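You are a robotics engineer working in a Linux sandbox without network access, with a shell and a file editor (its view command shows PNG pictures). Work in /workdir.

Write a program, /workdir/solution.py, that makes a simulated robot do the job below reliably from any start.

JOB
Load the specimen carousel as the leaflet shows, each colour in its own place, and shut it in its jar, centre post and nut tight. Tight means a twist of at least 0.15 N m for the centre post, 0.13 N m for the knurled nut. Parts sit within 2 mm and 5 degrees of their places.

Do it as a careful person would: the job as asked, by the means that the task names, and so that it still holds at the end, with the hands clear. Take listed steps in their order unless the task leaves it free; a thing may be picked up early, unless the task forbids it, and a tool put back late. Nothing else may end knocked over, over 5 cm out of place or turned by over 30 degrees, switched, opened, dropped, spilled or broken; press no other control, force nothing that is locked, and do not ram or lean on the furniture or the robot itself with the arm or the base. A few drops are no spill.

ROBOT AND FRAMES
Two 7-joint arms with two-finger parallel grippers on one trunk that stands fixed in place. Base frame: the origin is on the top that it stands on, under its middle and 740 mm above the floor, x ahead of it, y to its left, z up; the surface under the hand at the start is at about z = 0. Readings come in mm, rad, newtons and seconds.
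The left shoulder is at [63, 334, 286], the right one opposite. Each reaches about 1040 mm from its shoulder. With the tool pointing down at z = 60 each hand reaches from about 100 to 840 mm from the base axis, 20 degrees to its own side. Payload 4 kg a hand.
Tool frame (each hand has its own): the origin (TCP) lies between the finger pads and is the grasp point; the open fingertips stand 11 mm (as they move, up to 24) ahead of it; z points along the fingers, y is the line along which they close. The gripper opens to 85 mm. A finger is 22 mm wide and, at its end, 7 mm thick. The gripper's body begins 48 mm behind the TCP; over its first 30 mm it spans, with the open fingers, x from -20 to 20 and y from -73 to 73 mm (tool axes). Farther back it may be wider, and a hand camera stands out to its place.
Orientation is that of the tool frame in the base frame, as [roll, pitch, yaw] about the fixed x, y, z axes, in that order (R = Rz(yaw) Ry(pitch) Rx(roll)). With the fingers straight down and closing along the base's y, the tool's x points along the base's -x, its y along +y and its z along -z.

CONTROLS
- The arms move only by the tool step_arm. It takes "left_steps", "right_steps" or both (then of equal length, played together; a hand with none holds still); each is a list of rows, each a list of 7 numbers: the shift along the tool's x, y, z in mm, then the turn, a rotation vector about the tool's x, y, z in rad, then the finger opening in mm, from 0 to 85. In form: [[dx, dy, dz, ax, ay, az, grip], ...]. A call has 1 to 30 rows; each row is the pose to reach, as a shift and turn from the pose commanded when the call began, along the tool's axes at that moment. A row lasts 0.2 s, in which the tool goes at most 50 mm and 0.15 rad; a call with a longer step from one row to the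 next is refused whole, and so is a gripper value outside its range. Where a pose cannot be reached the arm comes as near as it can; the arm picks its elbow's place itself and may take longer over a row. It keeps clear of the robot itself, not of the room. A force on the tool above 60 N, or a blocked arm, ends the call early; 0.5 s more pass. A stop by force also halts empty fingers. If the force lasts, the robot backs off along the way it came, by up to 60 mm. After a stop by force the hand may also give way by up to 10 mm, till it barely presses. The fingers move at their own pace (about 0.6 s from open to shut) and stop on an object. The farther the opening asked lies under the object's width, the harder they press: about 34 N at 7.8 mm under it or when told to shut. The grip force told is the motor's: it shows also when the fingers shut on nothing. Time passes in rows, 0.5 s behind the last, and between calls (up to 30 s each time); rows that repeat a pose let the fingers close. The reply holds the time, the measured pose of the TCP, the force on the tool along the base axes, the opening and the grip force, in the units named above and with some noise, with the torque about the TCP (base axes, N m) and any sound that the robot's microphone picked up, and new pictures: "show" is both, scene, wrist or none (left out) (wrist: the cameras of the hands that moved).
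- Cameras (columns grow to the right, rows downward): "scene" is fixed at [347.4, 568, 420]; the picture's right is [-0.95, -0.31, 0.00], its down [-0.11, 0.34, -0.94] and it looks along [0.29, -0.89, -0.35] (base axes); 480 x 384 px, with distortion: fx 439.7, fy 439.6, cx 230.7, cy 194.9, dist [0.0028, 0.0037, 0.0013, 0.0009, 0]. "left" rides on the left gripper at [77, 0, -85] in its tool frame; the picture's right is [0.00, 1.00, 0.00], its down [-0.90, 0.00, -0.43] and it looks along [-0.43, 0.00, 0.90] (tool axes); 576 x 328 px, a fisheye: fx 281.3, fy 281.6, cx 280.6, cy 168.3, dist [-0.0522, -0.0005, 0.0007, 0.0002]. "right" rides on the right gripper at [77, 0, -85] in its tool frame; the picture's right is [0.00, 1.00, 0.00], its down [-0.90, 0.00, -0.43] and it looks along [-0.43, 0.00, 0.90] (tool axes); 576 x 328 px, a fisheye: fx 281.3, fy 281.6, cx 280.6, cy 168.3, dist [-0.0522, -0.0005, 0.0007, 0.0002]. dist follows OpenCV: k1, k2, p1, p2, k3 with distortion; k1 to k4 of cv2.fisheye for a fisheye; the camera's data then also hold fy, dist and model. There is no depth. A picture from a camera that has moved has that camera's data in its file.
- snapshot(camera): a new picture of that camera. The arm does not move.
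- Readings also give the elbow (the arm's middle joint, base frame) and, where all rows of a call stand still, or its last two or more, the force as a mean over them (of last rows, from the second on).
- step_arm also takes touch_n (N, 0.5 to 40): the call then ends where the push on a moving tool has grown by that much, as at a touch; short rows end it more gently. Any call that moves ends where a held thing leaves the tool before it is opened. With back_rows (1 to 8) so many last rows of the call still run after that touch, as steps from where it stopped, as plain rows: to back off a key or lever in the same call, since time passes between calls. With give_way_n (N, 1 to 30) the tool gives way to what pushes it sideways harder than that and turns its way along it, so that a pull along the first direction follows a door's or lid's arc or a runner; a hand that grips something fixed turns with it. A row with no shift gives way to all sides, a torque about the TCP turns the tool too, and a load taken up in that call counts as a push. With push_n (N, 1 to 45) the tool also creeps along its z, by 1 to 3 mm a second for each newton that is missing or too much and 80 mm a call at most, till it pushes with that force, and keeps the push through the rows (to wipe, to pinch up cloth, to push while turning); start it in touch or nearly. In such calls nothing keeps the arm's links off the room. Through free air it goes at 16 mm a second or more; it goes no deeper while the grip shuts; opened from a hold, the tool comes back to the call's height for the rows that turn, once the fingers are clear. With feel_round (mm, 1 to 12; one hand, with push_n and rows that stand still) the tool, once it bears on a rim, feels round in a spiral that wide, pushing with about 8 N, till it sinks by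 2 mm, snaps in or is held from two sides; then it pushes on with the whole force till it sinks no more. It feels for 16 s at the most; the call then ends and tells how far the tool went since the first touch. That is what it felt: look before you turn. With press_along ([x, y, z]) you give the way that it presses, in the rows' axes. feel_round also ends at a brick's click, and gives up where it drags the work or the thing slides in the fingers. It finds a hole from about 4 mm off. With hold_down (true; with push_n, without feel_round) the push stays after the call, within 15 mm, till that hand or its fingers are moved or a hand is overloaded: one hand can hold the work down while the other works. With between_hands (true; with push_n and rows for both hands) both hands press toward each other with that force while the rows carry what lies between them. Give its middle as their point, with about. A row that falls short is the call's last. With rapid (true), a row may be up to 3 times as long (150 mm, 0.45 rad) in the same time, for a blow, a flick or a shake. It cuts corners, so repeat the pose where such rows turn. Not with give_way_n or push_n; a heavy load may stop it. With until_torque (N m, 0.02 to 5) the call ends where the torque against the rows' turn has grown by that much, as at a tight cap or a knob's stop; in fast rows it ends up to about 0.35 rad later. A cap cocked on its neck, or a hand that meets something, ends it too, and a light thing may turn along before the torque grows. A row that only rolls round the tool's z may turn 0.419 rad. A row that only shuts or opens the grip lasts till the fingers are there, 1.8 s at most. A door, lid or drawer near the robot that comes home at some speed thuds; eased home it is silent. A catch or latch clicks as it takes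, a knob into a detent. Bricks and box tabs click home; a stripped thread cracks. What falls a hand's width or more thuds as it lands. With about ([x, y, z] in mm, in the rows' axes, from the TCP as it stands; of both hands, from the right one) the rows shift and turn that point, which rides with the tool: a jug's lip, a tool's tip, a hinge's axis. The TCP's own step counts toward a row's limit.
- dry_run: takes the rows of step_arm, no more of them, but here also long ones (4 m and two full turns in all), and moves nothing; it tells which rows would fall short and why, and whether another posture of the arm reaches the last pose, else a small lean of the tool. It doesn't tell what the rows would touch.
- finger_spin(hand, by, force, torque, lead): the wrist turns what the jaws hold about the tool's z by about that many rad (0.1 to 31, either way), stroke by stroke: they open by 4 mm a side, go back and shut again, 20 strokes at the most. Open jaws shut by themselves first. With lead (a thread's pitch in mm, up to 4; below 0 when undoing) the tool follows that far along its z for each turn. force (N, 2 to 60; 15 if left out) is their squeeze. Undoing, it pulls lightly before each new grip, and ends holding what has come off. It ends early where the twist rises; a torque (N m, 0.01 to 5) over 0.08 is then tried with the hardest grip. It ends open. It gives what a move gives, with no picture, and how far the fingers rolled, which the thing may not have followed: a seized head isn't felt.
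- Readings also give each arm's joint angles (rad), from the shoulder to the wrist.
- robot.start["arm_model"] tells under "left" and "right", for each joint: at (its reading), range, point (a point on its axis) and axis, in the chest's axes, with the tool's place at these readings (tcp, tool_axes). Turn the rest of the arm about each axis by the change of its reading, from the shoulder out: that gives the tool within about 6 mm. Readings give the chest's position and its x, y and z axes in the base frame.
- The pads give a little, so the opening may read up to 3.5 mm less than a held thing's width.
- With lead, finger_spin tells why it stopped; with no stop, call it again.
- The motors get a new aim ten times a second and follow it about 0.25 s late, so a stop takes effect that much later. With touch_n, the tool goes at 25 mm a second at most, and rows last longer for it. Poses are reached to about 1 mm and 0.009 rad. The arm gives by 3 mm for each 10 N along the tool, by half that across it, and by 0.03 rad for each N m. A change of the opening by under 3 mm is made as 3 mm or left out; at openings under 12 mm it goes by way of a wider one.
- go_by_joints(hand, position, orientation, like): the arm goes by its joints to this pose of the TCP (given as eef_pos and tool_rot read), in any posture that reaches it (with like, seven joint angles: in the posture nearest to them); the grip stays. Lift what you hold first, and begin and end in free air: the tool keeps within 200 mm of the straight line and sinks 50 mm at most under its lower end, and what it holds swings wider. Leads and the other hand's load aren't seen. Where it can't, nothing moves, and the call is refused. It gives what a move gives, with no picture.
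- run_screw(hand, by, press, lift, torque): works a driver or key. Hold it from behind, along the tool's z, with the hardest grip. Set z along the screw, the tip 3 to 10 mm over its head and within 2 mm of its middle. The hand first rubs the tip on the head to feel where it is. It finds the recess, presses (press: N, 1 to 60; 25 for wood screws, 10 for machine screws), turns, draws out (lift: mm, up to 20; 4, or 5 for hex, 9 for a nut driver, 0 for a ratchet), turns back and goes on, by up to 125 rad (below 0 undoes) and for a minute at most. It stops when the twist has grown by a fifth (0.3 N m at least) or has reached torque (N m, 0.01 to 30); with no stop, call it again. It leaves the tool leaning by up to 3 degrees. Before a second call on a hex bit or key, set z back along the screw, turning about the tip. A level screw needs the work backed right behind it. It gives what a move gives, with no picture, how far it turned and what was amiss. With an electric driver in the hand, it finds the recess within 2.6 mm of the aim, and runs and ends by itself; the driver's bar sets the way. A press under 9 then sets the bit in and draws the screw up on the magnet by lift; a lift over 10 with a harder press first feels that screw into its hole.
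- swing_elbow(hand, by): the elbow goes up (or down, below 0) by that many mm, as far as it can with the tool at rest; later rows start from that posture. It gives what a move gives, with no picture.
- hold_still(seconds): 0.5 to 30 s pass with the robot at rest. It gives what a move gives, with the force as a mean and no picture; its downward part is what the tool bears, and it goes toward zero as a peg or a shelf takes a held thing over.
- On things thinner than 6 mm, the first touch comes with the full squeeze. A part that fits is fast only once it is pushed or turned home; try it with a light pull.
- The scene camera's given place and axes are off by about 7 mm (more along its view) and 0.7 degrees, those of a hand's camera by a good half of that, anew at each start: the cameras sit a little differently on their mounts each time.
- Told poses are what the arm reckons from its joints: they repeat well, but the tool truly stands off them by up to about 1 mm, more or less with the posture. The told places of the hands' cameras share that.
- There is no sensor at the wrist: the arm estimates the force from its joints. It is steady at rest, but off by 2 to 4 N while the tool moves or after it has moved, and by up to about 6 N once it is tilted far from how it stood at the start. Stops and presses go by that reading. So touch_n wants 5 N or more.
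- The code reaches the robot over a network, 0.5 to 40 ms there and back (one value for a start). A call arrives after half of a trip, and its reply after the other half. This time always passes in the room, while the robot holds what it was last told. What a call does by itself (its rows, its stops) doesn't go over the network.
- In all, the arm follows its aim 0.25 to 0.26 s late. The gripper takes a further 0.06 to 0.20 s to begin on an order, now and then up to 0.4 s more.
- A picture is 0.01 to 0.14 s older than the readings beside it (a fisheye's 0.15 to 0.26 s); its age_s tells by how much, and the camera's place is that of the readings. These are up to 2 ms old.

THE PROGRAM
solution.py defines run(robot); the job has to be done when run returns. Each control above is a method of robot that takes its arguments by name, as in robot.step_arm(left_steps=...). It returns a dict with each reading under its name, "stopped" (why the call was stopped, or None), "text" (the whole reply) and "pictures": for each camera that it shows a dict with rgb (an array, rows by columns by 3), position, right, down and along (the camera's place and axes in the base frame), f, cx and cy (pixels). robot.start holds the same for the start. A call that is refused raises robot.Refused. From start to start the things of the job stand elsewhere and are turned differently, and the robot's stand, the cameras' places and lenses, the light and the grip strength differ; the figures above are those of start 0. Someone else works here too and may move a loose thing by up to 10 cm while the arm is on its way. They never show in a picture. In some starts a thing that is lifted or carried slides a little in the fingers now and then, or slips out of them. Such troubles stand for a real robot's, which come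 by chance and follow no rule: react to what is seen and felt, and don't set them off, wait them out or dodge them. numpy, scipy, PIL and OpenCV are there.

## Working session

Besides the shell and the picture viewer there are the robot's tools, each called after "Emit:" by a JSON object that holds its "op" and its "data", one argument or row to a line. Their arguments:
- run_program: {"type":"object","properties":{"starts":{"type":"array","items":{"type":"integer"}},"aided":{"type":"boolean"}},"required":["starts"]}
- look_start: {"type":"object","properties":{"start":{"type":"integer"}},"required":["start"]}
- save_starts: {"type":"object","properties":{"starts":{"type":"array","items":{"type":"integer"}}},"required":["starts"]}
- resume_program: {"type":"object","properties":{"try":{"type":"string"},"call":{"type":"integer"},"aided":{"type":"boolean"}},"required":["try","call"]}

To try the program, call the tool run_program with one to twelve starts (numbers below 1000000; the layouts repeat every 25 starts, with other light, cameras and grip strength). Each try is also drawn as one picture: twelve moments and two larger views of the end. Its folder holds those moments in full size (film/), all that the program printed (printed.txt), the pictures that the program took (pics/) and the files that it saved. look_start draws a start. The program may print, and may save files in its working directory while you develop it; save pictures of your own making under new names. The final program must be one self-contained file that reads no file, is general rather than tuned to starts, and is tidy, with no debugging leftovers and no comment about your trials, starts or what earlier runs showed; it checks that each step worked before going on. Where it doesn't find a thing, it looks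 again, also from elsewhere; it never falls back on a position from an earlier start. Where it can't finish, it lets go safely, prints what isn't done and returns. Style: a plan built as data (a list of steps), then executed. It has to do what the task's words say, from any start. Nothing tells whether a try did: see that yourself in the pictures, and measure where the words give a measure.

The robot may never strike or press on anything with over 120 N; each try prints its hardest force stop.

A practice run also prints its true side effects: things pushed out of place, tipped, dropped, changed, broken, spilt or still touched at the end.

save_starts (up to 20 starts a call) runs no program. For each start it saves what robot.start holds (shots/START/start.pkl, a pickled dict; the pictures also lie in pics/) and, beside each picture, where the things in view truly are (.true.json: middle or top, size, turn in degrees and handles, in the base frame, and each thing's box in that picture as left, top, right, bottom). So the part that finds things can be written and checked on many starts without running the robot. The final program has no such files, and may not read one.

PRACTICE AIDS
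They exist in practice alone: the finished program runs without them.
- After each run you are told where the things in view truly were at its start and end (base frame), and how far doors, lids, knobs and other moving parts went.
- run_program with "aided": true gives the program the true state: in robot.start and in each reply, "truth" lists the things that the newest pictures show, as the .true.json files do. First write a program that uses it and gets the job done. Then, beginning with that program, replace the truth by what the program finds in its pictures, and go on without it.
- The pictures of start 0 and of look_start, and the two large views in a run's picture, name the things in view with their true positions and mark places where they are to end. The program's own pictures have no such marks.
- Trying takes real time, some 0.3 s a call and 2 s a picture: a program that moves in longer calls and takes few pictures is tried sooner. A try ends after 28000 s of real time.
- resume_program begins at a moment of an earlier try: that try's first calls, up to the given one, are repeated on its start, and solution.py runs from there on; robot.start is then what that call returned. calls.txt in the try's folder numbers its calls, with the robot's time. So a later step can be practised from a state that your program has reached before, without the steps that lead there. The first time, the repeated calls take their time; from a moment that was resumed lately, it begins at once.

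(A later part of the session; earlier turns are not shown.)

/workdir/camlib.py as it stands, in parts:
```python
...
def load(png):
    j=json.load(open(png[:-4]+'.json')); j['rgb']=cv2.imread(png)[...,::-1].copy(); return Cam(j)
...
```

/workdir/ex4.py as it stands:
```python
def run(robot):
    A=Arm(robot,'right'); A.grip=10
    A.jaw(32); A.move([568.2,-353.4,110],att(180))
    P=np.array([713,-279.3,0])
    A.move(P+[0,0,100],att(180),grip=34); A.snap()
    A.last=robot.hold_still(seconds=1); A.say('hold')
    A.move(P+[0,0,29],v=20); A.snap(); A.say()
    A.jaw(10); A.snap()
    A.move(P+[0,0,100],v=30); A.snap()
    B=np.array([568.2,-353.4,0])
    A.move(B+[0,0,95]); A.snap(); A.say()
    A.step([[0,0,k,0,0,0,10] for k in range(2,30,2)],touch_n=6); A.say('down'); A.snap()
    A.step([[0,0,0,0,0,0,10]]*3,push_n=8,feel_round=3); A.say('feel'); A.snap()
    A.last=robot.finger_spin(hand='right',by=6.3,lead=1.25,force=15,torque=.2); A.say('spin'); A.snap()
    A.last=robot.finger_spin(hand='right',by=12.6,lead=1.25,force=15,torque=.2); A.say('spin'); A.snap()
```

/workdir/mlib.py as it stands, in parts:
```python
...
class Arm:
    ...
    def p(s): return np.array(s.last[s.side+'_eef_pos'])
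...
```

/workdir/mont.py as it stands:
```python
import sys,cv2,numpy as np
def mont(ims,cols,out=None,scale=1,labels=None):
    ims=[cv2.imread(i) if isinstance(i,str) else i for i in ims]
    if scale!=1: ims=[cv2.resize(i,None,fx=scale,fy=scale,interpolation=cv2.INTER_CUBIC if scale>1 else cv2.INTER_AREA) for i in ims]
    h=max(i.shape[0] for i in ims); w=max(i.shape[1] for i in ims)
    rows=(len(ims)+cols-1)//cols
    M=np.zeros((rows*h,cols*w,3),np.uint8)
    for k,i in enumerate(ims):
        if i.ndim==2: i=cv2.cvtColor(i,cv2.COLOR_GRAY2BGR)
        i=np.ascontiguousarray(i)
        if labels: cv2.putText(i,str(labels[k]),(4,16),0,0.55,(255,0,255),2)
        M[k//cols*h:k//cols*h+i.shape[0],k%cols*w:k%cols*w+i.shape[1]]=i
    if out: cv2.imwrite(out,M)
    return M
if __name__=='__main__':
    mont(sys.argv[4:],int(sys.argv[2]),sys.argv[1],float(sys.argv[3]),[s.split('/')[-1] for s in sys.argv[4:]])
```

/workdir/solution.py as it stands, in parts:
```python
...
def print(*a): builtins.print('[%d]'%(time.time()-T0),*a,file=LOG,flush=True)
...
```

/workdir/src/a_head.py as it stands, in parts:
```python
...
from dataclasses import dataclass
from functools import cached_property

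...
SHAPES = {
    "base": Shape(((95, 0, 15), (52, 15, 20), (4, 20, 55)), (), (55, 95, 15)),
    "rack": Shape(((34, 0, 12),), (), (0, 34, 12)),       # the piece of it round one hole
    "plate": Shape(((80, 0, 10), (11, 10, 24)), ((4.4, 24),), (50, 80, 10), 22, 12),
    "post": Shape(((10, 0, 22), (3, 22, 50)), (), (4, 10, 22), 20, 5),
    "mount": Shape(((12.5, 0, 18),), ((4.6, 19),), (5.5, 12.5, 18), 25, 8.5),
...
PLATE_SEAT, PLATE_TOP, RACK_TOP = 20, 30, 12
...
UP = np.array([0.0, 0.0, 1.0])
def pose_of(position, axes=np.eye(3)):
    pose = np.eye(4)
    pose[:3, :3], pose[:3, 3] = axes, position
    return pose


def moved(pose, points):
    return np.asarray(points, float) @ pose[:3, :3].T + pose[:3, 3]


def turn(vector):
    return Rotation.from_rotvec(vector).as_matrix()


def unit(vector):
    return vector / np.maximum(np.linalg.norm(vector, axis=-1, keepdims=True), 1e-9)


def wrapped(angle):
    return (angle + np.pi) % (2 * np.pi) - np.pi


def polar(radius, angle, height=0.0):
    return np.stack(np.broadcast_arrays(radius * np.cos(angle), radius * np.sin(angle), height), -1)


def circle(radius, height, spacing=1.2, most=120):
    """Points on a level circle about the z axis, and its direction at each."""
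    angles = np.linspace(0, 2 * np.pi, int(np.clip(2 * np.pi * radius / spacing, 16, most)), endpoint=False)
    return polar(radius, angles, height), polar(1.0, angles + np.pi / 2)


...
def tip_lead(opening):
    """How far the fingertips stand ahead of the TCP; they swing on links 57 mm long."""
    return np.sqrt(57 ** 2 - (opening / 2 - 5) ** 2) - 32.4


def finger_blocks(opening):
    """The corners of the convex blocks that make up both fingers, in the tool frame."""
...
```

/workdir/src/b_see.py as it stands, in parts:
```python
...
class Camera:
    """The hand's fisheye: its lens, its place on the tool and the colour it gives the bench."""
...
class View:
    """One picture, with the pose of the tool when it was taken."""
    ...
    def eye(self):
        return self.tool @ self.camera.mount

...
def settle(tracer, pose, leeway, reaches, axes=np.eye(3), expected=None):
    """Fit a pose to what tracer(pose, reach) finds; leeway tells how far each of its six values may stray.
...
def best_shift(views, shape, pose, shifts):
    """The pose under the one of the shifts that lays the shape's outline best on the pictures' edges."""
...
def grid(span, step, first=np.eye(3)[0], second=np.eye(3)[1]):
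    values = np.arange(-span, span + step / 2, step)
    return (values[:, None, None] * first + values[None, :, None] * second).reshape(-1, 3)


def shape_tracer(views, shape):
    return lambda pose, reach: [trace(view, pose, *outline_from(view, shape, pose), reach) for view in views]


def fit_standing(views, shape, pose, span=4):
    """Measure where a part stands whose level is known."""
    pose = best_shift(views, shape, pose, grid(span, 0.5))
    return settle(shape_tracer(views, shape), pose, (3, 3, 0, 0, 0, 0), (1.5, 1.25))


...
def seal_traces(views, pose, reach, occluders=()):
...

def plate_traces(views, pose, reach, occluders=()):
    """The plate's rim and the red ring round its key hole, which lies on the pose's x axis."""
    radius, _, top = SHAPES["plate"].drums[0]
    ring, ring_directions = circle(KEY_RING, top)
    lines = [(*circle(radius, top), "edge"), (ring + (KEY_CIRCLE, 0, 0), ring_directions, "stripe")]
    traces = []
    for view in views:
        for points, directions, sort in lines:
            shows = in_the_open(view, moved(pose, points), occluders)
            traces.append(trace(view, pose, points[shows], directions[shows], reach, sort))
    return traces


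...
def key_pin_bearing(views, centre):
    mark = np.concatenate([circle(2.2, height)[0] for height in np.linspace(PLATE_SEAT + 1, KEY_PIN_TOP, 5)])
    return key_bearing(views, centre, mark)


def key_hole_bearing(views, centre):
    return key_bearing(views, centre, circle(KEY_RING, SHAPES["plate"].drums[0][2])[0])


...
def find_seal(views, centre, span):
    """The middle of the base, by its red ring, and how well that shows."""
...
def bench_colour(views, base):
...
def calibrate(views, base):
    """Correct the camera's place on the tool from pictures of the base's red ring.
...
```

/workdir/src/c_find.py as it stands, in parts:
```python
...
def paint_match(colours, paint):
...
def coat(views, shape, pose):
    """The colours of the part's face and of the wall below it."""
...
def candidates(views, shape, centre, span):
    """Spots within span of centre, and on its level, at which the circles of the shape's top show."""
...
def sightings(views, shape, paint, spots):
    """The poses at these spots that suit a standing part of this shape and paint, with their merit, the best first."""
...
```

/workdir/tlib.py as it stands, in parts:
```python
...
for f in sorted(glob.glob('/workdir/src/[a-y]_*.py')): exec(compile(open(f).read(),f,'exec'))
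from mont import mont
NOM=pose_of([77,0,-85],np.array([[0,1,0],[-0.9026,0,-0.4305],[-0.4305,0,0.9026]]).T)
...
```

```bash
cd /workdir; grep -n "feel_round\|finger_spin" ex4.py; cat > src/d_arm.py <<'EOF'


# ---------------------------------------------------------------- the arm
#
# The fingers always close along a level line, so five numbers, a "stance", tell how the tool stands:
# x, y, z, the heading of its camera side, and the tilt of the fingers toward that heading.

WRIST_TO_TCP, REACH = 310, 718      # REACH: from the shoulder to the wrist, with the elbow still bent
OPEN, SHUT = 85, 0


class Trouble(Exception):
    """A step didn't go as planned and has to be begun again."""


def tool_pose(stance):
    return pose_of(stance[:3], turn(stance[3] * UP) @ turn([0, -stance[4], 0]) @ np.diag([1, -1, -1]))


def displaced(stance, shift):
    return stance + np.r_[shift, 0, 0]


def raised(stance, height):
    return displaced(stance, height * UP)


def backed_off(stance, distance):
    return displaced(stance, -distance * tool_pose(stance)[:3, 2])


def between(start, goal, stride, swing=0.14):
    """Stances from start, which is left out, to goal."""
    change = goal - start
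    count = int(max(np.linalg.norm(change[:3]) / stride, np.linalg.norm(change[3:]) / swing) + 0.999) or 1
    return [start + change * (k + 1) / count for k in range(count)]


def along(start, corners, stride, swing=0.14):
    return [stance for pair in zip([start, *corners], corners) for stance in between(*pair, stride, swing)]


def slack_taken_up(stance):
    """Corners that end at stance with every joint turning the same way each time, so that its play repeats."""
    return [displaced(stance, (0, 2.5, 9)), raised(stance, 4), stance]


class Arm:
    """One arm: what it last reported, and the pose that it was last told to take."""

    def __init__(self, robot, side):
        self.robot, self.side, self.grip = robot, side, OPEN
        chest = pose_of(robot.start["chest position"], np.transpose(robot.start["chest axes"]))
        self.shoulder = moved(chest, robot.start["arm_model"][side]["point"][1])
        self.note(robot.start)

    def note(self, reply, aim=None):
        def reading(name):
            return np.array(reply[f"{self.side}_{name}"], float)

        self.reply, self.stopped = reply, reply["stopped"]
        self.pose = pose_of(reading("eef_pos"), Rotation.from_euler("xyz", reading("tool_rot")).as_matrix())
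        self.width, self.roll = float(reading("width")), reading("joint angles")[6]
        self.aim = self.pose if aim is None else aim
        if np.abs(np.linalg.inv(self.aim) @ self.pose - np.eye(4))[:3, :3].max() > 0.04:
            self.aim = self.pose

    def stance_of(self, pose):
        about = self.bearing(pose[:3, 3]) + self.roll
        heading = about + wrapped(np.arctan2(pose[0, 1], -pose[1, 1]) - about)
        return np.r_[pose[:3, 3], heading, np.arctan2(pose[2, 0], -pose[2, 2])]

    @property
    def stance(self):
        return self.stance_of(self.aim)

    def bearing(self, position):
        """The heading at which the wrist's last joint is in the middle of its range."""
        return np.arctan2(position[1] - self.shoulder[1], position[0] - self.shoulder[0])

    def overreach(self, stance):
        """The level shift that would bring the stance within reach."""
        wrist = backed_off(stance, WRIST_TO_TCP)[:3] - self.shoulder
        excess = np.hypot(*wrist[:2]) - np.sqrt(max(REACH ** 2 - wrist[2] ** 2, 0))
        return -max(excess, 0) * unit(np.r_[wrist[:2], 0])

    def reaches(self, stance):
        return not self.overreach(stance).any()

    def within_reach(self, stance):
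        return displaced(stance, self.overreach(stance))

    def play(self, stances, grip=None, **options):
        """Go through the stances, a row each; tell whether the arm came to the end."""
        self.grip = self.grip if grip is None else grip
        for first in range(0, len(stances), 30):
            poses = [tool_pose(stance) for stance in stances[first:first + 30]]
            steps = [np.linalg.inv(self.aim) @ pose for pose in poses]
            rows = [[*step[:3, 3].tolist(), *Rotation.from_matrix(step[:3, :3]).as_rotvec().tolist(), float(self.grip)]
                    for step in steps]
            last = first + 30 >= len(stances)
            asked = {name: value for name, value in options.items() if last or name != "show"}
            start = self.aim
            self.note(self.robot.step_arm(**{f"{self.side}_steps": rows}, **asked), poses[-1])
            if self.stopped:
                self.aim = self.left_at([start, *poses]) if "row's line" in self.stopped else self.pose
                return False
        return True

    def left_at(self, poses):
        """The pose on the rows' line that lies nearest to the tool."""
        line = np.concatenate([np.linspace(*pair, 20) for pair in zip(poses, poses[1:])])
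        nearest = line[(np.linalg.norm(line[:, :3, 3] - self.pose[:3, 3], axis=1)
                        + 30 * np.linalg.norm(line[:, :3, :3] - self.pose[:3, :3], axis=(1, 2))).argmin()]
        return pose_of(nearest[:3, 3], Rotation.from_matrix(nearest[:3, :3]).as_matrix())

    def move(self, *corners, stride=40, **options):
        return self.play(along(self.stance, corners, stride), **options)

    def jaws(self, grip):
        self.grip = grip
        self.note(self.robot.step_arm(**{f"{self.side}_steps": [[0, 0, 0, 0, 0, 0, float(grip)]]}), self.aim)

    def press(self, force, rows=5, **options):
        """Push straight down with that force."""
        down = (-UP @ self.aim[:3, :3]).tolist()
        still = [[0, 0, 0, 0, 0, 0, float(self.grip)]] * rows
        self.note(self.robot.step_arm(**{f"{self.side}_steps": still}, push_n=force, press_along=down, **options))

    def go_by_joints(self, stance, posture):
        pose = tool_pose(stance)
        self.note(self.robot.go_by_joints(hand=self.side, position=pose[:3, 3].tolist(), like=list(posture),
                                          orientation=Rotation.from_matrix(pose[:3, :3]).as_euler("xyz").tolist()))


@lru_cache(maxsize=None)
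def hand_points(opening):
    """Points on the fingers, the gripper's body and its camera, in the tool frame."""
    points = []
    for block in finger_blocks(opening):
        profile = block[:len(block) // 2]
        for corner, following in zip(profile, np.roll(profile, 1, axis=0)):
            edge = np.linspace(corner, following, int(np.linalg.norm(following - corner) / 5) + 2)[1:]
            points += [edge * (share, 1, 1) for share in np.linspace(-1, 1, 5)]
    points += [circle(radius, height, 6)[0] for radius, height in ((8, -48), (18, -48), (32, -70), (45, -85), (45, -130))]
    points.append(grid(25, 6.25) + (77, 0, -68))
    return np.concatenate(points)


@lru_cache(maxsize=None)
def part_points(shape):
    """Points on a part's surface, in its own frame."""
    return np.concatenate([circle(radius, height, 4, 60)[0] for radius, bottom, top in shape.drums
                           for height in np.linspace(bottom, top, 2 + int((top - bottom) / 15))])
EOF
sed -i 's/^from functools import cached_property/from functools import cached_property, lru_cache/' src/a_head.py
cat > src/e_bench.py <<'EOF'


# ---------------------------------------------------------------- what stands on the bench


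@dataclass(eq=False)
class Part:
    name: str
    kind: str
    paint: str
    pose: np.ndarray = None         # None while it isn't known
    seat: np.ndarray = None         # its pose on the carousel, once it sits there
    last_seen: np.ndarray = None

    @property
    def shape(self):
        return SHAPES[self.kind]

    def lose(self):
        if self.pose is not None:
            self.last_seen = self.pose[:3, 3]
        self.pose = self.seat = None


def gap_to(shape, pose, points):
    """The least distance from the points to a part; below 0 if one lies inside it."""
    local = moved(np.linalg.inv(pose), points)
    radial, height = np.hypot(local[:, 0], local[:, 1]), local[:, 2]
    gaps = []
    for radius, bottom, top in shape.drums:
        beside, beyond = radial - radius, np.maximum(bottom - height, height - top)
        gaps.append(np.where((beside > 0) & (beyond > 0), np.hypot(beside, beyond), np.maximum(beside, beyond)).min())
    return min(gaps)


class Bench:
    """What is known of the things on the bench. The base's x axis points at its key pin."""

    def __init__(self, parts):
        self.parts = parts
        self.base = Part("base", "base", "black")
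        self.rack = []          # the poses of its holes
        self.free_top = []      # spots at which things stood: the top is bare between them

    def things(self, *without):
        known = [part for part in (self.base, *self.parts) if part.pose is not None and part not in without]
        return [(part.shape, part.pose) for part in known] + [(SHAPES["rack"], hole) for hole in self.rack]

    def put_base(self, pose):
        self.base.pose = pose
        for part in self.parts:
            if part.seat is not None:
                part.pose = pose @ part.seat

    def gaps(self, points, *without):
        """The distances from the points to those things that are near them."""
        low, high = points.min(0) - 30, points.max(0) + 30
        return np.array([30] + [gap_to(shape, pose, points) for shape, pose in self.things(*without)
                                if np.all(pose[:3, 3] + max(shape.radius, shape.top) > low)
                                and np.all(pose[:3, 3] - shape.radius < high)])

    def level_at(self, spot, margin, *without):
        """The height of the highest face within margin of the spot."""
        return max([0] + [pose[2, 3] + top for shape, pose in self.things(*without) for radius, _, top in shape.drums
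                          if np.hypot(*(spot - pose[:3, 3])[:2]) < radius + margin])

    def levels(self):
        """The heights of the faces that are wide enough for a part to stand on."""
        return sorted({0, RACK_TOP} | {round(pose[2, 3] + top) for shape, pose in self.things()
                                       for radius, _, top in shape.drums if radius > 50})

    def may_stand(self, part, spot):
        level = self.level_at(spot, part.shape.face[1] / 2, part)
        return abs(level - spot[2]) < 2 or (part.kind, spot[2], level) == ("stub", RACK_TOP, 0)

    def spot(self, parts, views, centre, span, levels):
        """Look in the pictures for these parts, all of one kind, and note where they stand."""
        shape = parts[0].shape
        spots = [spot for level in levels for spot in candidates(views, shape, np.r_[centre[:2], level], span)]
        for part in parts:
            found = sightings(views, shape, part.paint, [spot for spot in spots if self.may_stand(part, spot)])
            log("spot", part.name, [(round(q, 2), p[:3, 3].round()) for q, p in found[:2]])  # dev
            if found and found[0][0] > 0.55:
                part.pose = found[0][1]
                if part.kind == "stub" and part.pose[2, 3] == RACK_TOP:
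                    self.rack.append(pose_of(part.pose[:3, 3] * (1, 1, 0)))
                self.free_top.append(part.pose[:2, 3])

    def bare_spots(self, part):
        """Spots on the bare top with room for the part."""
        hull = cv2.convexHull(np.float32(self.free_top))
        spots = grid(450, 15) + self.base.pose[:3, 3] * (1, 1, 0)
        return [spot for spot in spots if cv2.pointPolygonTest(hull, tuple(spot[:2]), False) > 0
                and self.level_at(spot, part.shape.radius + 18, part) == 0]
EOF
cat > src/f_hand.py <<'EOF'


# ---------------------------------------------------------------- looking, taking and putting down

LOOK_GAP = 45           # the hand looks at a part from this far off before it takes it
CAMERA_TILT = 0.445     # with this tilt the camera looks straight down
SURVEY = [(440, -170, 450), (520, -40, 300), (660, -360, 380), (880, -400, 320)]
LOOKOUTS = [(x, y, 390) for x in (300, 500, 700, 900) for y in (-600, -350, -100, 120)]


def grasp_stance(part, heading, tilt):
    """The stance at which the fingers hold a standing part. Tilted pads hold it near their lower corner."""
    crossing = min(9, 23 * tilt)
    axes = tool_pose([0, 0, 0, heading, tilt])[:3, :3]
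    on_axis = part.pose[:3, 3] + (part.shape.tips + (11 - crossing) * np.sin(tilt)) * UP
    return np.r_[on_axis - axes @ (-crossing, 0, tip_lead(part.shape.width)), heading, tilt]


class Hand:
    """The working arm with its camera, and the part that it holds."""

    def __init__(self, robot, bench):
        self.arm, self.bench = Arm(robot, "right"), bench
        self.camera = Camera(robot.start["pictures"]["right"], self.arm.pose)
        self.held, self.hold = None, None       # hold: the held part's pose in the tool frame

    # -------- moving

    def points_at(self, stance, opening):
        points = hand_points(round(opening))
        if self.held:
            points = np.concatenate([points, moved(self.hold, part_points(self.held.shape))])
        return moved(tool_pose(stance), points)

    def crowding(self, stances, opening, part):
        """How hard the things round the part hem the hand in at these stances; infinite if it would hit one."""
        points = np.concatenate([moved(tool_pose(stance), hand_points(round(opening))) for stance in stances])
        gaps = self.bench.gaps(points, part)
        return np.inf if min(gaps.min(), points[:, 2].min()) < 0.3 else (np.maximum(7 - gaps, 0) ** 2).sum() / 10

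    def route(self, goal, opening):
        """Corners that lead to goal over the things on the way."""
        start = self.arm.stance
        least = max(start[2], goal[2], 0 if self.held else 85)
        for height in np.arange(least, least + 200, 8):
            corners = [self.arm.within_reach(raised(end, height - end[2])) for end in (start, goal)]
            clouds = (self.points_at(stance, opening) for stance in [corners[0], *between(*corners, 15)])
            if all(min(self.bench.gaps(cloud, self.held).min(), cloud[:, 2].min()) > 12 for cloud in clouds):
                break
        return [raised(start, min(height - start[2], 30)), *corners]

    def travel(self, *ending, grip=None):
        """Go over the things on the way and through the last corners; return the view from there."""
        opening = self.arm.width if self.held else max(self.arm.width, grip or 0)
        lift, *corners = self.route(ending[0], opening)
        stances = along(self.arm.stance, [lift], 20) + along(lift, [*corners, *ending], 40)
        return self.go([self.arm.within_reach(stance) for stance in stances], grip)

    def go(self, stances, grip=None):
        """Go through the stances and return the view from the last."""
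        arrived = self.arm.play(stances + stances[-1:], grip, show="wrist")
        self.check_grip()
        if not arrived or np.linalg.norm(self.arm.pose[:3, 3] - stances[-1][:3]) > 5:
            self.arm.aim = self.arm.pose
            raise Trouble(f"the arm didn't get where it was sent ({self.arm.stopped})")
        return View(self.camera, self.arm.reply["pictures"]["right"]["rgb"], self.arm.pose, self.arm.width)

    def lookout(self, spot):
        """The stance at which the camera, at that spot, looks straight down."""
        stance = np.r_[spot, 0, CAMERA_TILT]
        return self.arm.within_reach(displaced(stance, -tool_pose(stance)[:3, :3] @ self.camera.mount[:3, 3]))

    def look_round(self, near):
        """Views from over a place, and then from ever farther off."""
        spots = sorted(LOOKOUTS, key=lambda spot: np.hypot(*(spot - near)[:2]))
        for spot in [np.r_[near[:2], 280], *spots]:
            yield self.travel(self.lookout(spot), grip=None if self.held else OPEN)

    # -------- finding

    def search(self, part):
        near = self.bench.base.pose[:3, 3] if part.last_seen is None else part.last_seen
        for view in self.look_round(near):
            self.bench.spot([part], [view], view.eye[:3, 3], 260, self.bench.levels())
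            if part.pose is not None:
                return
        raise Trouble(f"the {part.name} is nowhere to be seen")

    def measure(self, part, view, span=6):
        """Measure a part that stands close by; tell whether it is there."""
        pose, share = fit_standing([view], part.shape, part.pose, span)
        if part.kind == "plate":
            pose[:3, :3] = turn(key_hole_bearing([view], pose[:3, 3])[0] * UP)
            pose, share = settle(lambda at, reach: plate_traces([view], at, reach), pose, (2, 2, 0, 0, 0, 0.05), (2, 1.5))
        match = paint_match(coat([view], part.shape, pose), part.paint)
        log("measure", part.name, "shift", pose[:3, 3] - part.pose[:3, 3], "share %.2f paint %.2f" % (share, match))  # dev
        if share > 0.45 and match > 0.3:
            part.pose = pose
            return True
        return False

    # -------- taking

    def choose_grasp(self, part, turn_to_come=0.0):
        """The heading, tilt and opening at which the part is best taken."""
        bearing, choices = self.arm.bearing(part.pose[:3, 3]), []
        for offset in np.radians(np.arange(-120, 121, 10)):
            stances = (grasp_stance(part, bearing + offset, tilt) for tilt in np.radians(np.arange(0, 56, 2)))
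            grasp = next((stance for stance in stances if self.arm.reaches(stance)
                          and self.arm.reaches(raised(stance, LOOK_GAP))), None)
            if grasp is None or abs(offset + turn_to_come) > 2.2:
                continue
            way = [grasp, raised(grasp, 15), *(backed_off(grasp, gap) for gap in (15, 30, LOOK_GAP))]
            for spare, price in ((12, 0), (6, 1)):
                opening = part.shape.width + spare
                cost = price + 0.5 * abs(offset) + 8 * grasp[4] + 2 * (grasp[4] > 0) + self.crowding(way, opening, part)
                choices.append((cost, grasp[3], grasp[4], opening))
        if not choices or min(choices)[0] == np.inf:
            part.lose()
            raise Trouble(f"there is no room to take the {part.name}")
        return min(choices)[1:]

    def take(self, part, yaw_to_come=None):
        """Look at the part from close by and grip it."""
        for _ in range(5):
            if part.pose is None:
                self.search(part)
            expected = part.pose
            turn_to_come = 0 if yaw_to_come is None else wrapped(yaw_to_come - yaw_of(expected))
            heading, tilt, opening = self.choose_grasp(part, turn_to_come)
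            view = self.travel(backed_off(grasp_stance(part, heading, tilt), LOOK_GAP), grip=opening)
            if not self.measure(part, view):
                part.lose()
            elif np.linalg.norm(part.pose[:3, 3] - expected[:3, 3]) < 4 and abs(yaw_of(np.linalg.inv(expected) @ part.pose)) < 0.5:
                break
        else:
            raise Trouble(f"the {part.name} doesn't stay where it is seen")
        grasp = grasp_stance(part, heading, tilt)
        self.arm.move(backed_off(grasp, LOOK_GAP - 10), grasp, stride=5, touch_n=8)
        if np.linalg.norm(self.arm.pose[:3, 3] - grasp[:3]) > 3:
            raise Trouble(f"the fingers met something on their way to the {part.name}")
        self.arm.jaws(SHUT)
        if not -3.5 < self.arm.width - part.shape.width < 2:
            self.arm.jaws(opening)
            raise Trouble(f"the fingers didn't shut on the {part.name}")
        self.held, self.hold = part, np.linalg.inv(self.arm.pose) @ part.pose
        self.hold[1, 3], part.seat = 0, None

    def check_grip(self):
        part = self.held
        if part and (self.arm.width < part.shape.width - 4 or "left the tool" in (self.arm.stopped or "")):
            part.pose, self.held = self.arm.pose @ self.hold, None
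            part.lose()
            raise Trouble(f"the {part.name} slipped out of the fingers")

    def check_hold(self, view):
        """Measure how the held part sits in the fingers."""
        part, axes = self.held, view.tool[:3, :3]
        expected = view.tool @ self.hold
        pose = best_shift([view], part.shape, expected, grid(3, 0.5, axes[:, 0], 0.2 * axes[:, 1]))
        pose, share = settle(shape_tracer([view], part.shape), pose, (2, 0.5, 0, 0, 0, 0), (1.5, 1.25), axes, expected)
        free, free_share = settle(shape_tracer([view], part.shape), pose, (2, 0.5, 2, 0.02, 0.1, 0), (3, 1.5, 1.25), axes, expected)  # dev
        log("hold", part.name, self.hold[:3, 3], "shift", (pose - expected)[:3, 3] @ axes, "%.2f" % share, "free", (free - expected)[:3, 3] @ axes,  # dev
            np.degrees(Rotation.from_matrix(free[:3, :3] @ expected[:3, :3].T).as_rotvec() @ axes), "%.2f" % free_share)  # dev
        if share > 0.4:
            self.hold = np.linalg.inv(view.tool) @ pose

    # -------- putting down

    @property
    def hold_tilt(self):
        """The tilt of the tool at which the held part is upright."""
        return np.arctan2(self.hold[0, 2], -self.hold[2, 2])

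    def release_stance(self, position, heading):
        axes = tool_pose([0, 0, 0, heading, self.hold_tilt])[:3, :3]
        return np.r_[position - axes @ self.hold[:3, 3], heading, self.hold_tilt]

    def choose_release(self, positions, costs):
        """The position and the heading at which the held part is best put down."""
        choices = [(np.inf, 0, 0)]
        for index in np.argsort(costs):
            if costs[index] >= min(choices)[0]:
                break
            bearing = self.arm.bearing(positions[index])
            for offset in np.radians(np.arange(-120, 121, 10) if self.hold_tilt < 0.3 else np.arange(-50, 51, 10)):
                stance = self.release_stance(positions[index], bearing + offset)
                if self.arm.reaches(stance) and self.arm.reaches(raised(stance, LOOK_GAP)):
                    crowding = self.crowding([stance, raised(stance, 15), raised(stance, 30)], self.held.shape.width + 8, self.held)
                    choices.append((costs[index] + 0.5 * abs(offset) + crowding, index, stance[3]))
        cost, index, heading = min(choices)
        if cost == np.inf:
            raise Trouble(f"there is no room to put the {self.held.name} down")
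        return positions[index], heading

    def lower(self, goal, entry):
        """Bring the held part down till it touches, slowly from entry mm above goal on; tell how far above goal it is."""
        corners = slack_taken_up(raised(goal, entry + 2))
        stances = along(self.arm.stance, corners, 5) + between(corners[-1], raised(goal, -3.5), 2.5)
        self.arm.play(stances, touch_n=7)
        self.check_grip()
        log("lower", self.arm.pose[:3, 3] - goal[:3])  # dev
        return self.arm.pose[2, 3] - goal[2]

    def let_go(self, pose):
        """Open the fingers a little and rise; return the view from there."""
        part, self.held = self.held, None
        part.pose = pose
        self.arm.jaws(part.shape.width + 8)
        return self.rise()

    def rise(self):
        start = self.arm.stance
        return self.go([self.arm.within_reach(stance) for stance in between(start, raised(start, LOOK_GAP), 15)])

    def set_aside(self):
        """Put the held part on a bare spot from which it can be taken with the fingers straight down."""
        part, here = self.held, self.arm.pose[:3, 3]
        spots = [spot for spot in self.bench.bare_spots(part)
                 if self.arm.reaches(np.r_[spot + (part.shape.top + 24 + LOOK_GAP + 25) * UP, 0, 0])]
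        spot, heading = self.choose_release(spots, [np.linalg.norm(spot - here) / 50 for spot in spots])
        self.check_hold(self.travel(raised(self.release_stance(spot, heading), 15)))
        self.lower(self.release_stance(spot, heading), 1)
        pose = self.arm.pose @ self.hold
        self.let_go(pose_of(pose[:3, 3] * (1, 1, 0), turn(yaw_of(pose) * UP)))
EOF
python3 - <<'EOF'
s=open('/workdir/src/a_head.py').read()
s=s.replace('''def polar(''','''def yaw_of(pose):
    return np.arctan2(pose[1, 0], pose[0, 0])


def polar(''')
open('/workdir/src/a_head.py','w').write(s)
EOF
```

```text
13:    A.step([[0,0,0,0,0,0,10]]*3,push_n=8,feel_round=3); A.say('feel'); A.snap()
14:    A.last=robot.finger_spin(hand='right',by=6.3,lead=1.25,force=15,torque=.2); A.say('spin'); A.snap()
15:    A.last=robot.finger_spin(hand='right',by=12.6,lead=1.25,force=15,torque=.2); A.say('spin'); A.snap()
```

```bash
cd /workdir; cat runs/009_start101/calls.txt | head -8; cat > src/g_job.py <<'EOF'


# ---------------------------------------------------------------- the steps of the job

PARKING = (250, 380, 330)
ELBOW_UP = (0.4, 0.0, 0.0, 1.8, 0.0, 0.9, -0.4)
ENTRY = {"plate": 35, "post": 11, "mount": 7, "collar": 9, "stub": 8, "lid": 30, "nut": 12}


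class Job:
    def __init__(self, robot, parts):
        self.robot, self.bench = robot, Bench(parts)
        self.hand = Hand(robot, self.bench)
        self.arm = self.hand.arm

    @property
    def plate_is_on(self):
        return any(part.kind == "plate" and part.seat is not None for part in self.bench.parts)

    def park_idle_hand(self):
        idle = Arm(self.robot, "left")
        if not idle.move(np.r_[PARKING, idle.stance[3:]]):
            raise Trouble("the left hand didn't get out of the way")

    def survey(self):
        """Find the base, calibrate the camera on it, and find every part."""
        hand, bench = self.hand, self.bench
        self.arm.move(raised(self.arm.stance, 400 - self.arm.stance[2]))
        self.arm.go_by_joints(hand.lookout(SURVEY[0]), ELBOW_UP)
        views = [hand.go(between(self.arm.stance, hand.lookout(spot), 40), OPEN) for spot in SURVEY]
        centre, clarity = find_seal(views, np.mean(SURVEY, axis=0), 350)
        log("seal", centre, clarity)  # dev
        if clarity < 0.3:
            centre = self.search_base(np.mean(SURVEY, axis=0))[0]
        hand.camera.grey = bench_colour(views, centre)
        close = [hand.travel(np.r_[centre[:2], 100, heading, 0]) for heading in (-1.4, 0, 1.4)]
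        views = [View(hand.camera, view.rgb, view.tool, view.opening) for view in views]
        centre, share = calibrate(views + close, centre)
        log("calibrated", centre, share, hand.camera.mount[:3, 3], hand.camera.grey)  # dev
        if share < 0.5:
            raise Trouble("the base's red ring doesn't show clearly")
        bench.put_base(pose_of(centre, turn(key_pin_bearing(close, centre)[0] * UP)))
        for kind in ("plate", "lid", "mount", "collar", "nut", "post", "stub"):
            bench.spot([part for part in bench.parts if part.kind == kind], views, np.mean(SURVEY, axis=0), 450,
                       [RACK_TOP if kind == "stub" else 0])
        for part in bench.parts:
            if part.pose is None:
                hand.search(part)

    def search_base(self, near):
        for view in self.hand.look_round(near):
            centre, clarity = find_seal([view], view.eye[:3, 3], 250)
            if clarity > 0.3:
                return centre, view
        raise Trouble("the base is nowhere to be seen")

    def measure_carousel(self, view):
        """Measure where the base stands, with the plate if that is on it; tell whether it is there."""
        hand, bench = self.hand, self.bench
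        occluders = [(part.shape, part.pose) for part in bench.parts if part.seat is not None and part.kind != "lid"]
        if hand.held and hand.held.kind != "lid":
            occluders.append((hand.held.shape, view.tool @ hand.hold))

        def tracer(pose, reach):
            traces = seal_traces([view], pose, reach, occluders)
            if self.plate_is_on:
                traces += plate_traces([view], pose, reach, [o for o in occluders if o[0] != SHAPES["plate"]], PLATE_SEAT)
            return traces

        pose, share = settle(tracer, bench.base.pose, (3, 3, 0.5, 0, 0, 0.03 * self.plate_is_on), (6, 3, 1.5),
                             expected=bench.base.pose - pose_of(bench.base.pose[2, 3] * UP) + np.eye(4))
        log("carousel", pose[:3, 3], "%.1f" % np.degrees(yaw_of(pose)), "shift", (pose - bench.base.pose)[:3, 3], "share %.2f" % share)  # dev
        if share > 0.5:
            bench.put_base(pose)
        return share > 0.5

    def find_carousel_again(self):
        hand, bench = self.hand, self.bench
        if hand.held and hand.held.kind in ("plate", "lid"):
            hand.set_aside()
        centre, view = self.search_base(bench.base.pose[:3, 3])
        bench.put_base(pose_of(centre, bench.base.pose[:3, :3]))
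        view = hand.travel(hand.lookout(centre + 260 * UP))
        bearing = key_hole_bearing([view], centre + PLATE_SEAT * UP) if self.plate_is_on else key_pin_bearing([view], centre)
        bench.put_base(pose_of(centre, turn(bearing[0] * UP)))
        if not self.measure_carousel(view):
            raise Trouble("the carousel can't be made out")

    def goal_for(self, seat, heading):
        """The stance at which the held part sits in its seat."""
        pose = self.bench.base.pose @ seat
        if self.hand.held.kind == "plate":
            bearing = self.arm.bearing(pose[:3, 3])
            turned = yaw_of(tool_pose(self.hand.release_stance(pose[:3, 3], bearing)) @ self.hand.hold)
            heading = bearing + wrapped(yaw_of(pose) - turned)
        return self.hand.release_stance(pose[:3, 3], heading)

    def bring(self, part, seat):
        """Take the part, and hold it over its seat; return the stance at which it would sit there."""
        hand, bench = self.hand, self.bench
        for _ in range(3):
            if hand.held is None:
                hand.take(part, yaw_of(bench.base.pose) if part.kind == "plate" else None)
            if abs(hand.hold_tilt) > (0.35 if part.kind in ("lid", "plate") else 0.03):
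                hand.set_aside()
                continue
            heading = hand.choose_release([(bench.base.pose @ seat)[:3, 3]], [0])[1]
            view = hand.travel(*slack_taken_up(raised(self.goal_for(seat, heading), ENTRY[part.kind] + 12)))
            hand.check_hold(view)
            if self.measure_carousel(view):
                return displaced(self.goal_for(seat, heading), (self.arm.aim - self.arm.pose)[:3, 3] * (1, 1, 0))
            self.find_carousel_again()
        raise Trouble(f"the {part.name} couldn't be brought over its place")

    def fit(self, part, seat):
        """Put the part into its seat on the carousel."""
        hand, entry = self.hand, ENTRY[part.kind]
        goal = self.bring(part, seat)
        if hand.lower(goal, entry) > 2.5:
            self.arm.press(12, feel_round=4)
            hand.check_grip()
            log("felt", self.arm.pose[:3, 3] - goal[:3])  # dev
        if part.kind != "plate":  # dev
            self.arm.press(15, 8); log("pressed", self.arm.pose[:3, 3] - goal[:3])  # dev
            self.arm.move(raised(self.arm.stance, 1))  # dev
        view = hand.let_go(self.bench.base.pose @ seat)
        part.seat = seat
        self.measure_carousel(view)
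        hand.measure(part, view, 3)

    def screw_on(self, part, seat, pitch, torque):
        """Set the part on its thread and turn it till it is tight."""
        hand, entry = self.hand, ENTRY[part.kind]
        goal = self.bring(part, seat)
        hand.lower(goal, entry)
        if VARIANT:  # dev
            self.arm.press(8, feel_round=3); log("felt", self.arm.pose[:3, 3] - goal[:3])  # dev
        hand.go([self.arm.stance])  # dev
        for _ in range(6):
            self.arm.note(self.robot.finger_spin(hand="right", by=12.6, force=15, torque=torque, lead=pitch))
            self.arm.grip = self.arm.width
            log("spun", self.arm.pose[:3, 3] - goal[:3])  # dev
            hand.go([self.arm.stance])  # dev
            if "stopped" in DEV.texts[-2]: break  # dev
        view = hand.let_go(self.bench.base.pose @ seat)
        part.seat = seat
        self.measure_carousel(view)
        hand.measure(part, view, 3)

    def recover(self):
        """Get clear after a step went wrong."""
        if self.hand.held is None:
            self.arm.move(self.arm.within_reach(raised(self.arm.stance, 40)), stride=15)

    def withdraw(self):
        if self.hand.held:
            self.hand.set_aside()
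        self.hand.travel(self.hand.lookout(self.bench.base.pose[:3, 3] + 330 * UP), grip=OPEN)
EOF
cat > src/h_plan.py <<'EOF'


# ---------------------------------------------------------------- the plan

# The leaflet's places, in degrees from the key pin, anticlockwise as seen from above, in its order.
MOUNTS = {"black": 60, "red": 300, "green": 180}
STUBS = {"yellow": 36, "black": 72, "orange": 108, "blue": 144, "white": 180,
         "red": 216, "teal": 252, "pink": 288, "green": 324, "purple": 0}
ATTEMPTS = 5


@dataclass
class Step:
    title: str
    action: callable
    arguments: tuple = ()


def seat_at(height, radius=0, degrees=0):
    return pose_of(polar(radius, np.radians(degrees), height))


def make_plan():
    def fitting(name, kind, paint, seat):
        return Step(f"put the {name} in its place", Job.fit, (Part(name, kind, paint), seat))

    def screwing(name, kind, paint, seat, pitch, torque):
        return Step(f"screw the {name} tight", Job.screw_on, (Part(name, kind, paint), seat, pitch, torque))

    return [
        Step("move the left hand aside", Job.park_idle_hand),
        Step("find the parts", Job.survey),
        fitting("plate", "plate", "white", seat_at(PLATE_SEAT)),
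        screwing("centre post", "post", "brass", seat_at(44), 1.25, 0.24),
        *(fitting(f"{paint} mount", "mount", paint, seat_at(24, 34, degrees)) for paint, degrees in MOUNTS.items()),
        *(fitting(f"{paint} mount's collar", "collar", "copper", seat_at(34, 34, degrees)) for paint, degrees in MOUNTS.items()),
        *(fitting(f"{paint} stub", "stub", paint, seat_at(PLATE_TOP, 66, degrees)) for paint, degrees in STUBS.items()),
        fitting("lid", "lid", "white", seat_at(16)),
        screwing("knurled nut", "nut", "black", seat_at(82), 1.0, 0.21),
    ]


def carry_out(job, step):
    """Try the step till it works; tell whether it did."""
    for _ in range(ATTEMPTS):
        log("=== STEP", step.title)  # dev
        try:
            step.action(job, *step.arguments)
            return True
        except (Trouble, job.robot.Refused) as trouble:
            print(f"{step.title}: {trouble}")
            log("TROUBLE", trouble)  # dev
            job.recover()
    return False


def run(robot):
    robot = DEV.begin(robot)  # dev
    plan = make_plan()
    job = Job(robot, [step.arguments[0] for step in plan if step.arguments])
    plan = DEV.choose(job, plan)  # dev
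    while plan and carry_out(job, plan[0]):
        plan.pop(0)
    try:
        job.withdraw()
    except (Trouble, robot.Refused) as trouble:
        print(f"withdraw the hand: {trouble}")
    print("Not done: " + "; ".join(step.title for step in plan) if plan else "The carousel is loaded and shut in its jar.")
    DEV.end()  # dev
EOF
python3 - <<'EOF'
import pickle
s=open('/workdir/src/b_see.py').read()
s=s.replace('''def plate_traces(views, pose, reach, occluders=()):
    """The plate's rim and the red ring round its key hole, which lies on the pose's x axis."""
    radius, _, top = SHAPES["plate"].drums[0]
    ring, ring_directions = circle(KEY_RING, top)
    lines = [(*circle(radius, top), "edge"),''','''def plate_traces(views, pose, reach, occluders=(), lift=0):
    """The rim of the plate, which lies lift above the pose, and the red ring round its key hole, on the x axis."""
    radius, _, top = SHAPES["plate"].drums[0]
    ring, ring_directions = circle(KEY_RING, lift + top)
    lines = [(*circle(radius, lift + top), "edge"),''')
open('/workdir/src/b_see.py','w').write(s)
L=[pickle.load(open(f'/workdir/shots/{i}/start.pkl','rb'))['right_eef_pos'] for i in range(25)]
open('/workdir/layouts.txt','w').write(repr([list(map(float,p)) for p in L]))
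EOF
cat > dev.py <<'EOF'


# ---- development harness
import pickle, time
np.set_printoptions(precision=2, suppress=True, linewidth=220)
class Dev:
    def __init__(s): s.n = 0; s.texts = []; s.meta = {}; s.job = None; s.file = None; s.t0 = time.time()
    def begin(s, robot):
        s.robot = robot; s.start = robot.start; s.Refused = robot.Refused; s.file = open("log.txt", "w")
        s.layout = int(np.linalg.norm(np.array(LAYOUTS) - robot.start["right_eef_pos"], axis=1).argmin())
        return s
    def __getattr__(s, name):
        def call(**kw):
            s.n += 1
            r = getattr(s.robot, name)(**kw)
            rest = " ".join(l for l in r["text"].split("\n") if not l.startswith(("left_", "right_", "time", "chest", "right joints", "left joints")))
            s.texts.append(rest)
            if "right_eef_pos" in r:
                o = {k: v for k, v in kw.items() if not k.endswith("steps") and k not in ("hand", "like", "position", "orientation", "press_along")}
                log("  #%d %s[%d] %s t=%.1f p=%s rot=%s F=%s Tz=%.2f w=%.1f/%.0f q=%s %s" % (s.n, name[:4], len(kw.get("right_steps", ())), o, r["time"], r["right_eef_pos"], np.round(r["right_tool_rot"], 3).tolist(), r["right_contact_force"], r["right_ft_torque"][2], r["right_width"], r["right_grasp_force"], np.round(r["right_joint angles"], 1), rest[:260]))
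                if s.job:
                    j = s.job; h = j.hand
                    s.meta[s.n] = dict(pos=r["right_eef_pos"], rot=r["right_tool_rot"], width=r["right_width"], mount=h.camera.mount, grey=h.camera.grey, held=h.held and h.held.name, hold=None if h.hold is None else h.hold.copy(), base=j.bench.base.pose, rack=list(j.bench.rack), free_top=list(j.bench.free_top), grip=h.arm.grip,
                                       parts={p.name: (p.kind, p.paint, None if p.pose is None else p.pose.copy(), p.seat) for p in j.bench.parts})
                    if s.n % 5 == 0: s.end()
            return r
        return call
    def end(s): pickle.dump(s.meta, open("meta.pkl", "wb"))
    def choose(s, job, plan):
        s.job = job
        return choose(s, job, plan)
DEV = Dev()
def log(*a):
    if DEV.file: print("[%d]" % (time.time() - DEV.t0), *a, file=DEV.file, flush=True)
EOF
cat > choose.py <<'EOF'
VARIANT = 0
def choose(s, job, plan):
    global VARIANT
    kinds = [("plate", "post", "lid", "nut"), ("plate", "mount", "collar"), ("plate", "stub")][s.layout % 3]
    VARIANT = s.layout // 3 % 2
    return [st for st in plan if not st.arguments or st.arguments[0].kind in kinds]
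EOF
cat > build.sh <<'EOF'
#!/bin/bash
# ./build.sh        -> development solution.py ; ./build.sh final -> tidy solution.py
cd /workdir
if [ "$1" = final ]; then cat src/[a-y]_*.py | grep -v '# dev$' > solution.py
else (cat src/[a-y]_*.py dev.py; echo "LAYOUTS = $(cat layouts.txt)"; cat ${1:-choose.py}) > solution.py; fi
python3 -m py_compile solution.py && python3 -m pyflakes solution.py 2>/dev/null; wc -l solution.py
EOF
chmod +x build.sh; ./build.sh; sed -i 's/^from mont import mont/from mont import mont\ndef log(*a): print(*a)/' tlib.py; python3 -c "import pyflakes" 
```

```text
1 3.6 s step_arm
2 4.9 s step_arm
3 10.6 s go_by_joints
4 10.6 s snapshot
5 13.0 s step_arm
6 13.0 s snapshot
7 14.9 s step_arm
8 14.9 s snapshot
1291 solution.pyTraceback (most recent call last):
  File "<string>", line 1, in <module>
    import pyflakes
ModuleNotFoundError: No module named 'pyflakes'
```

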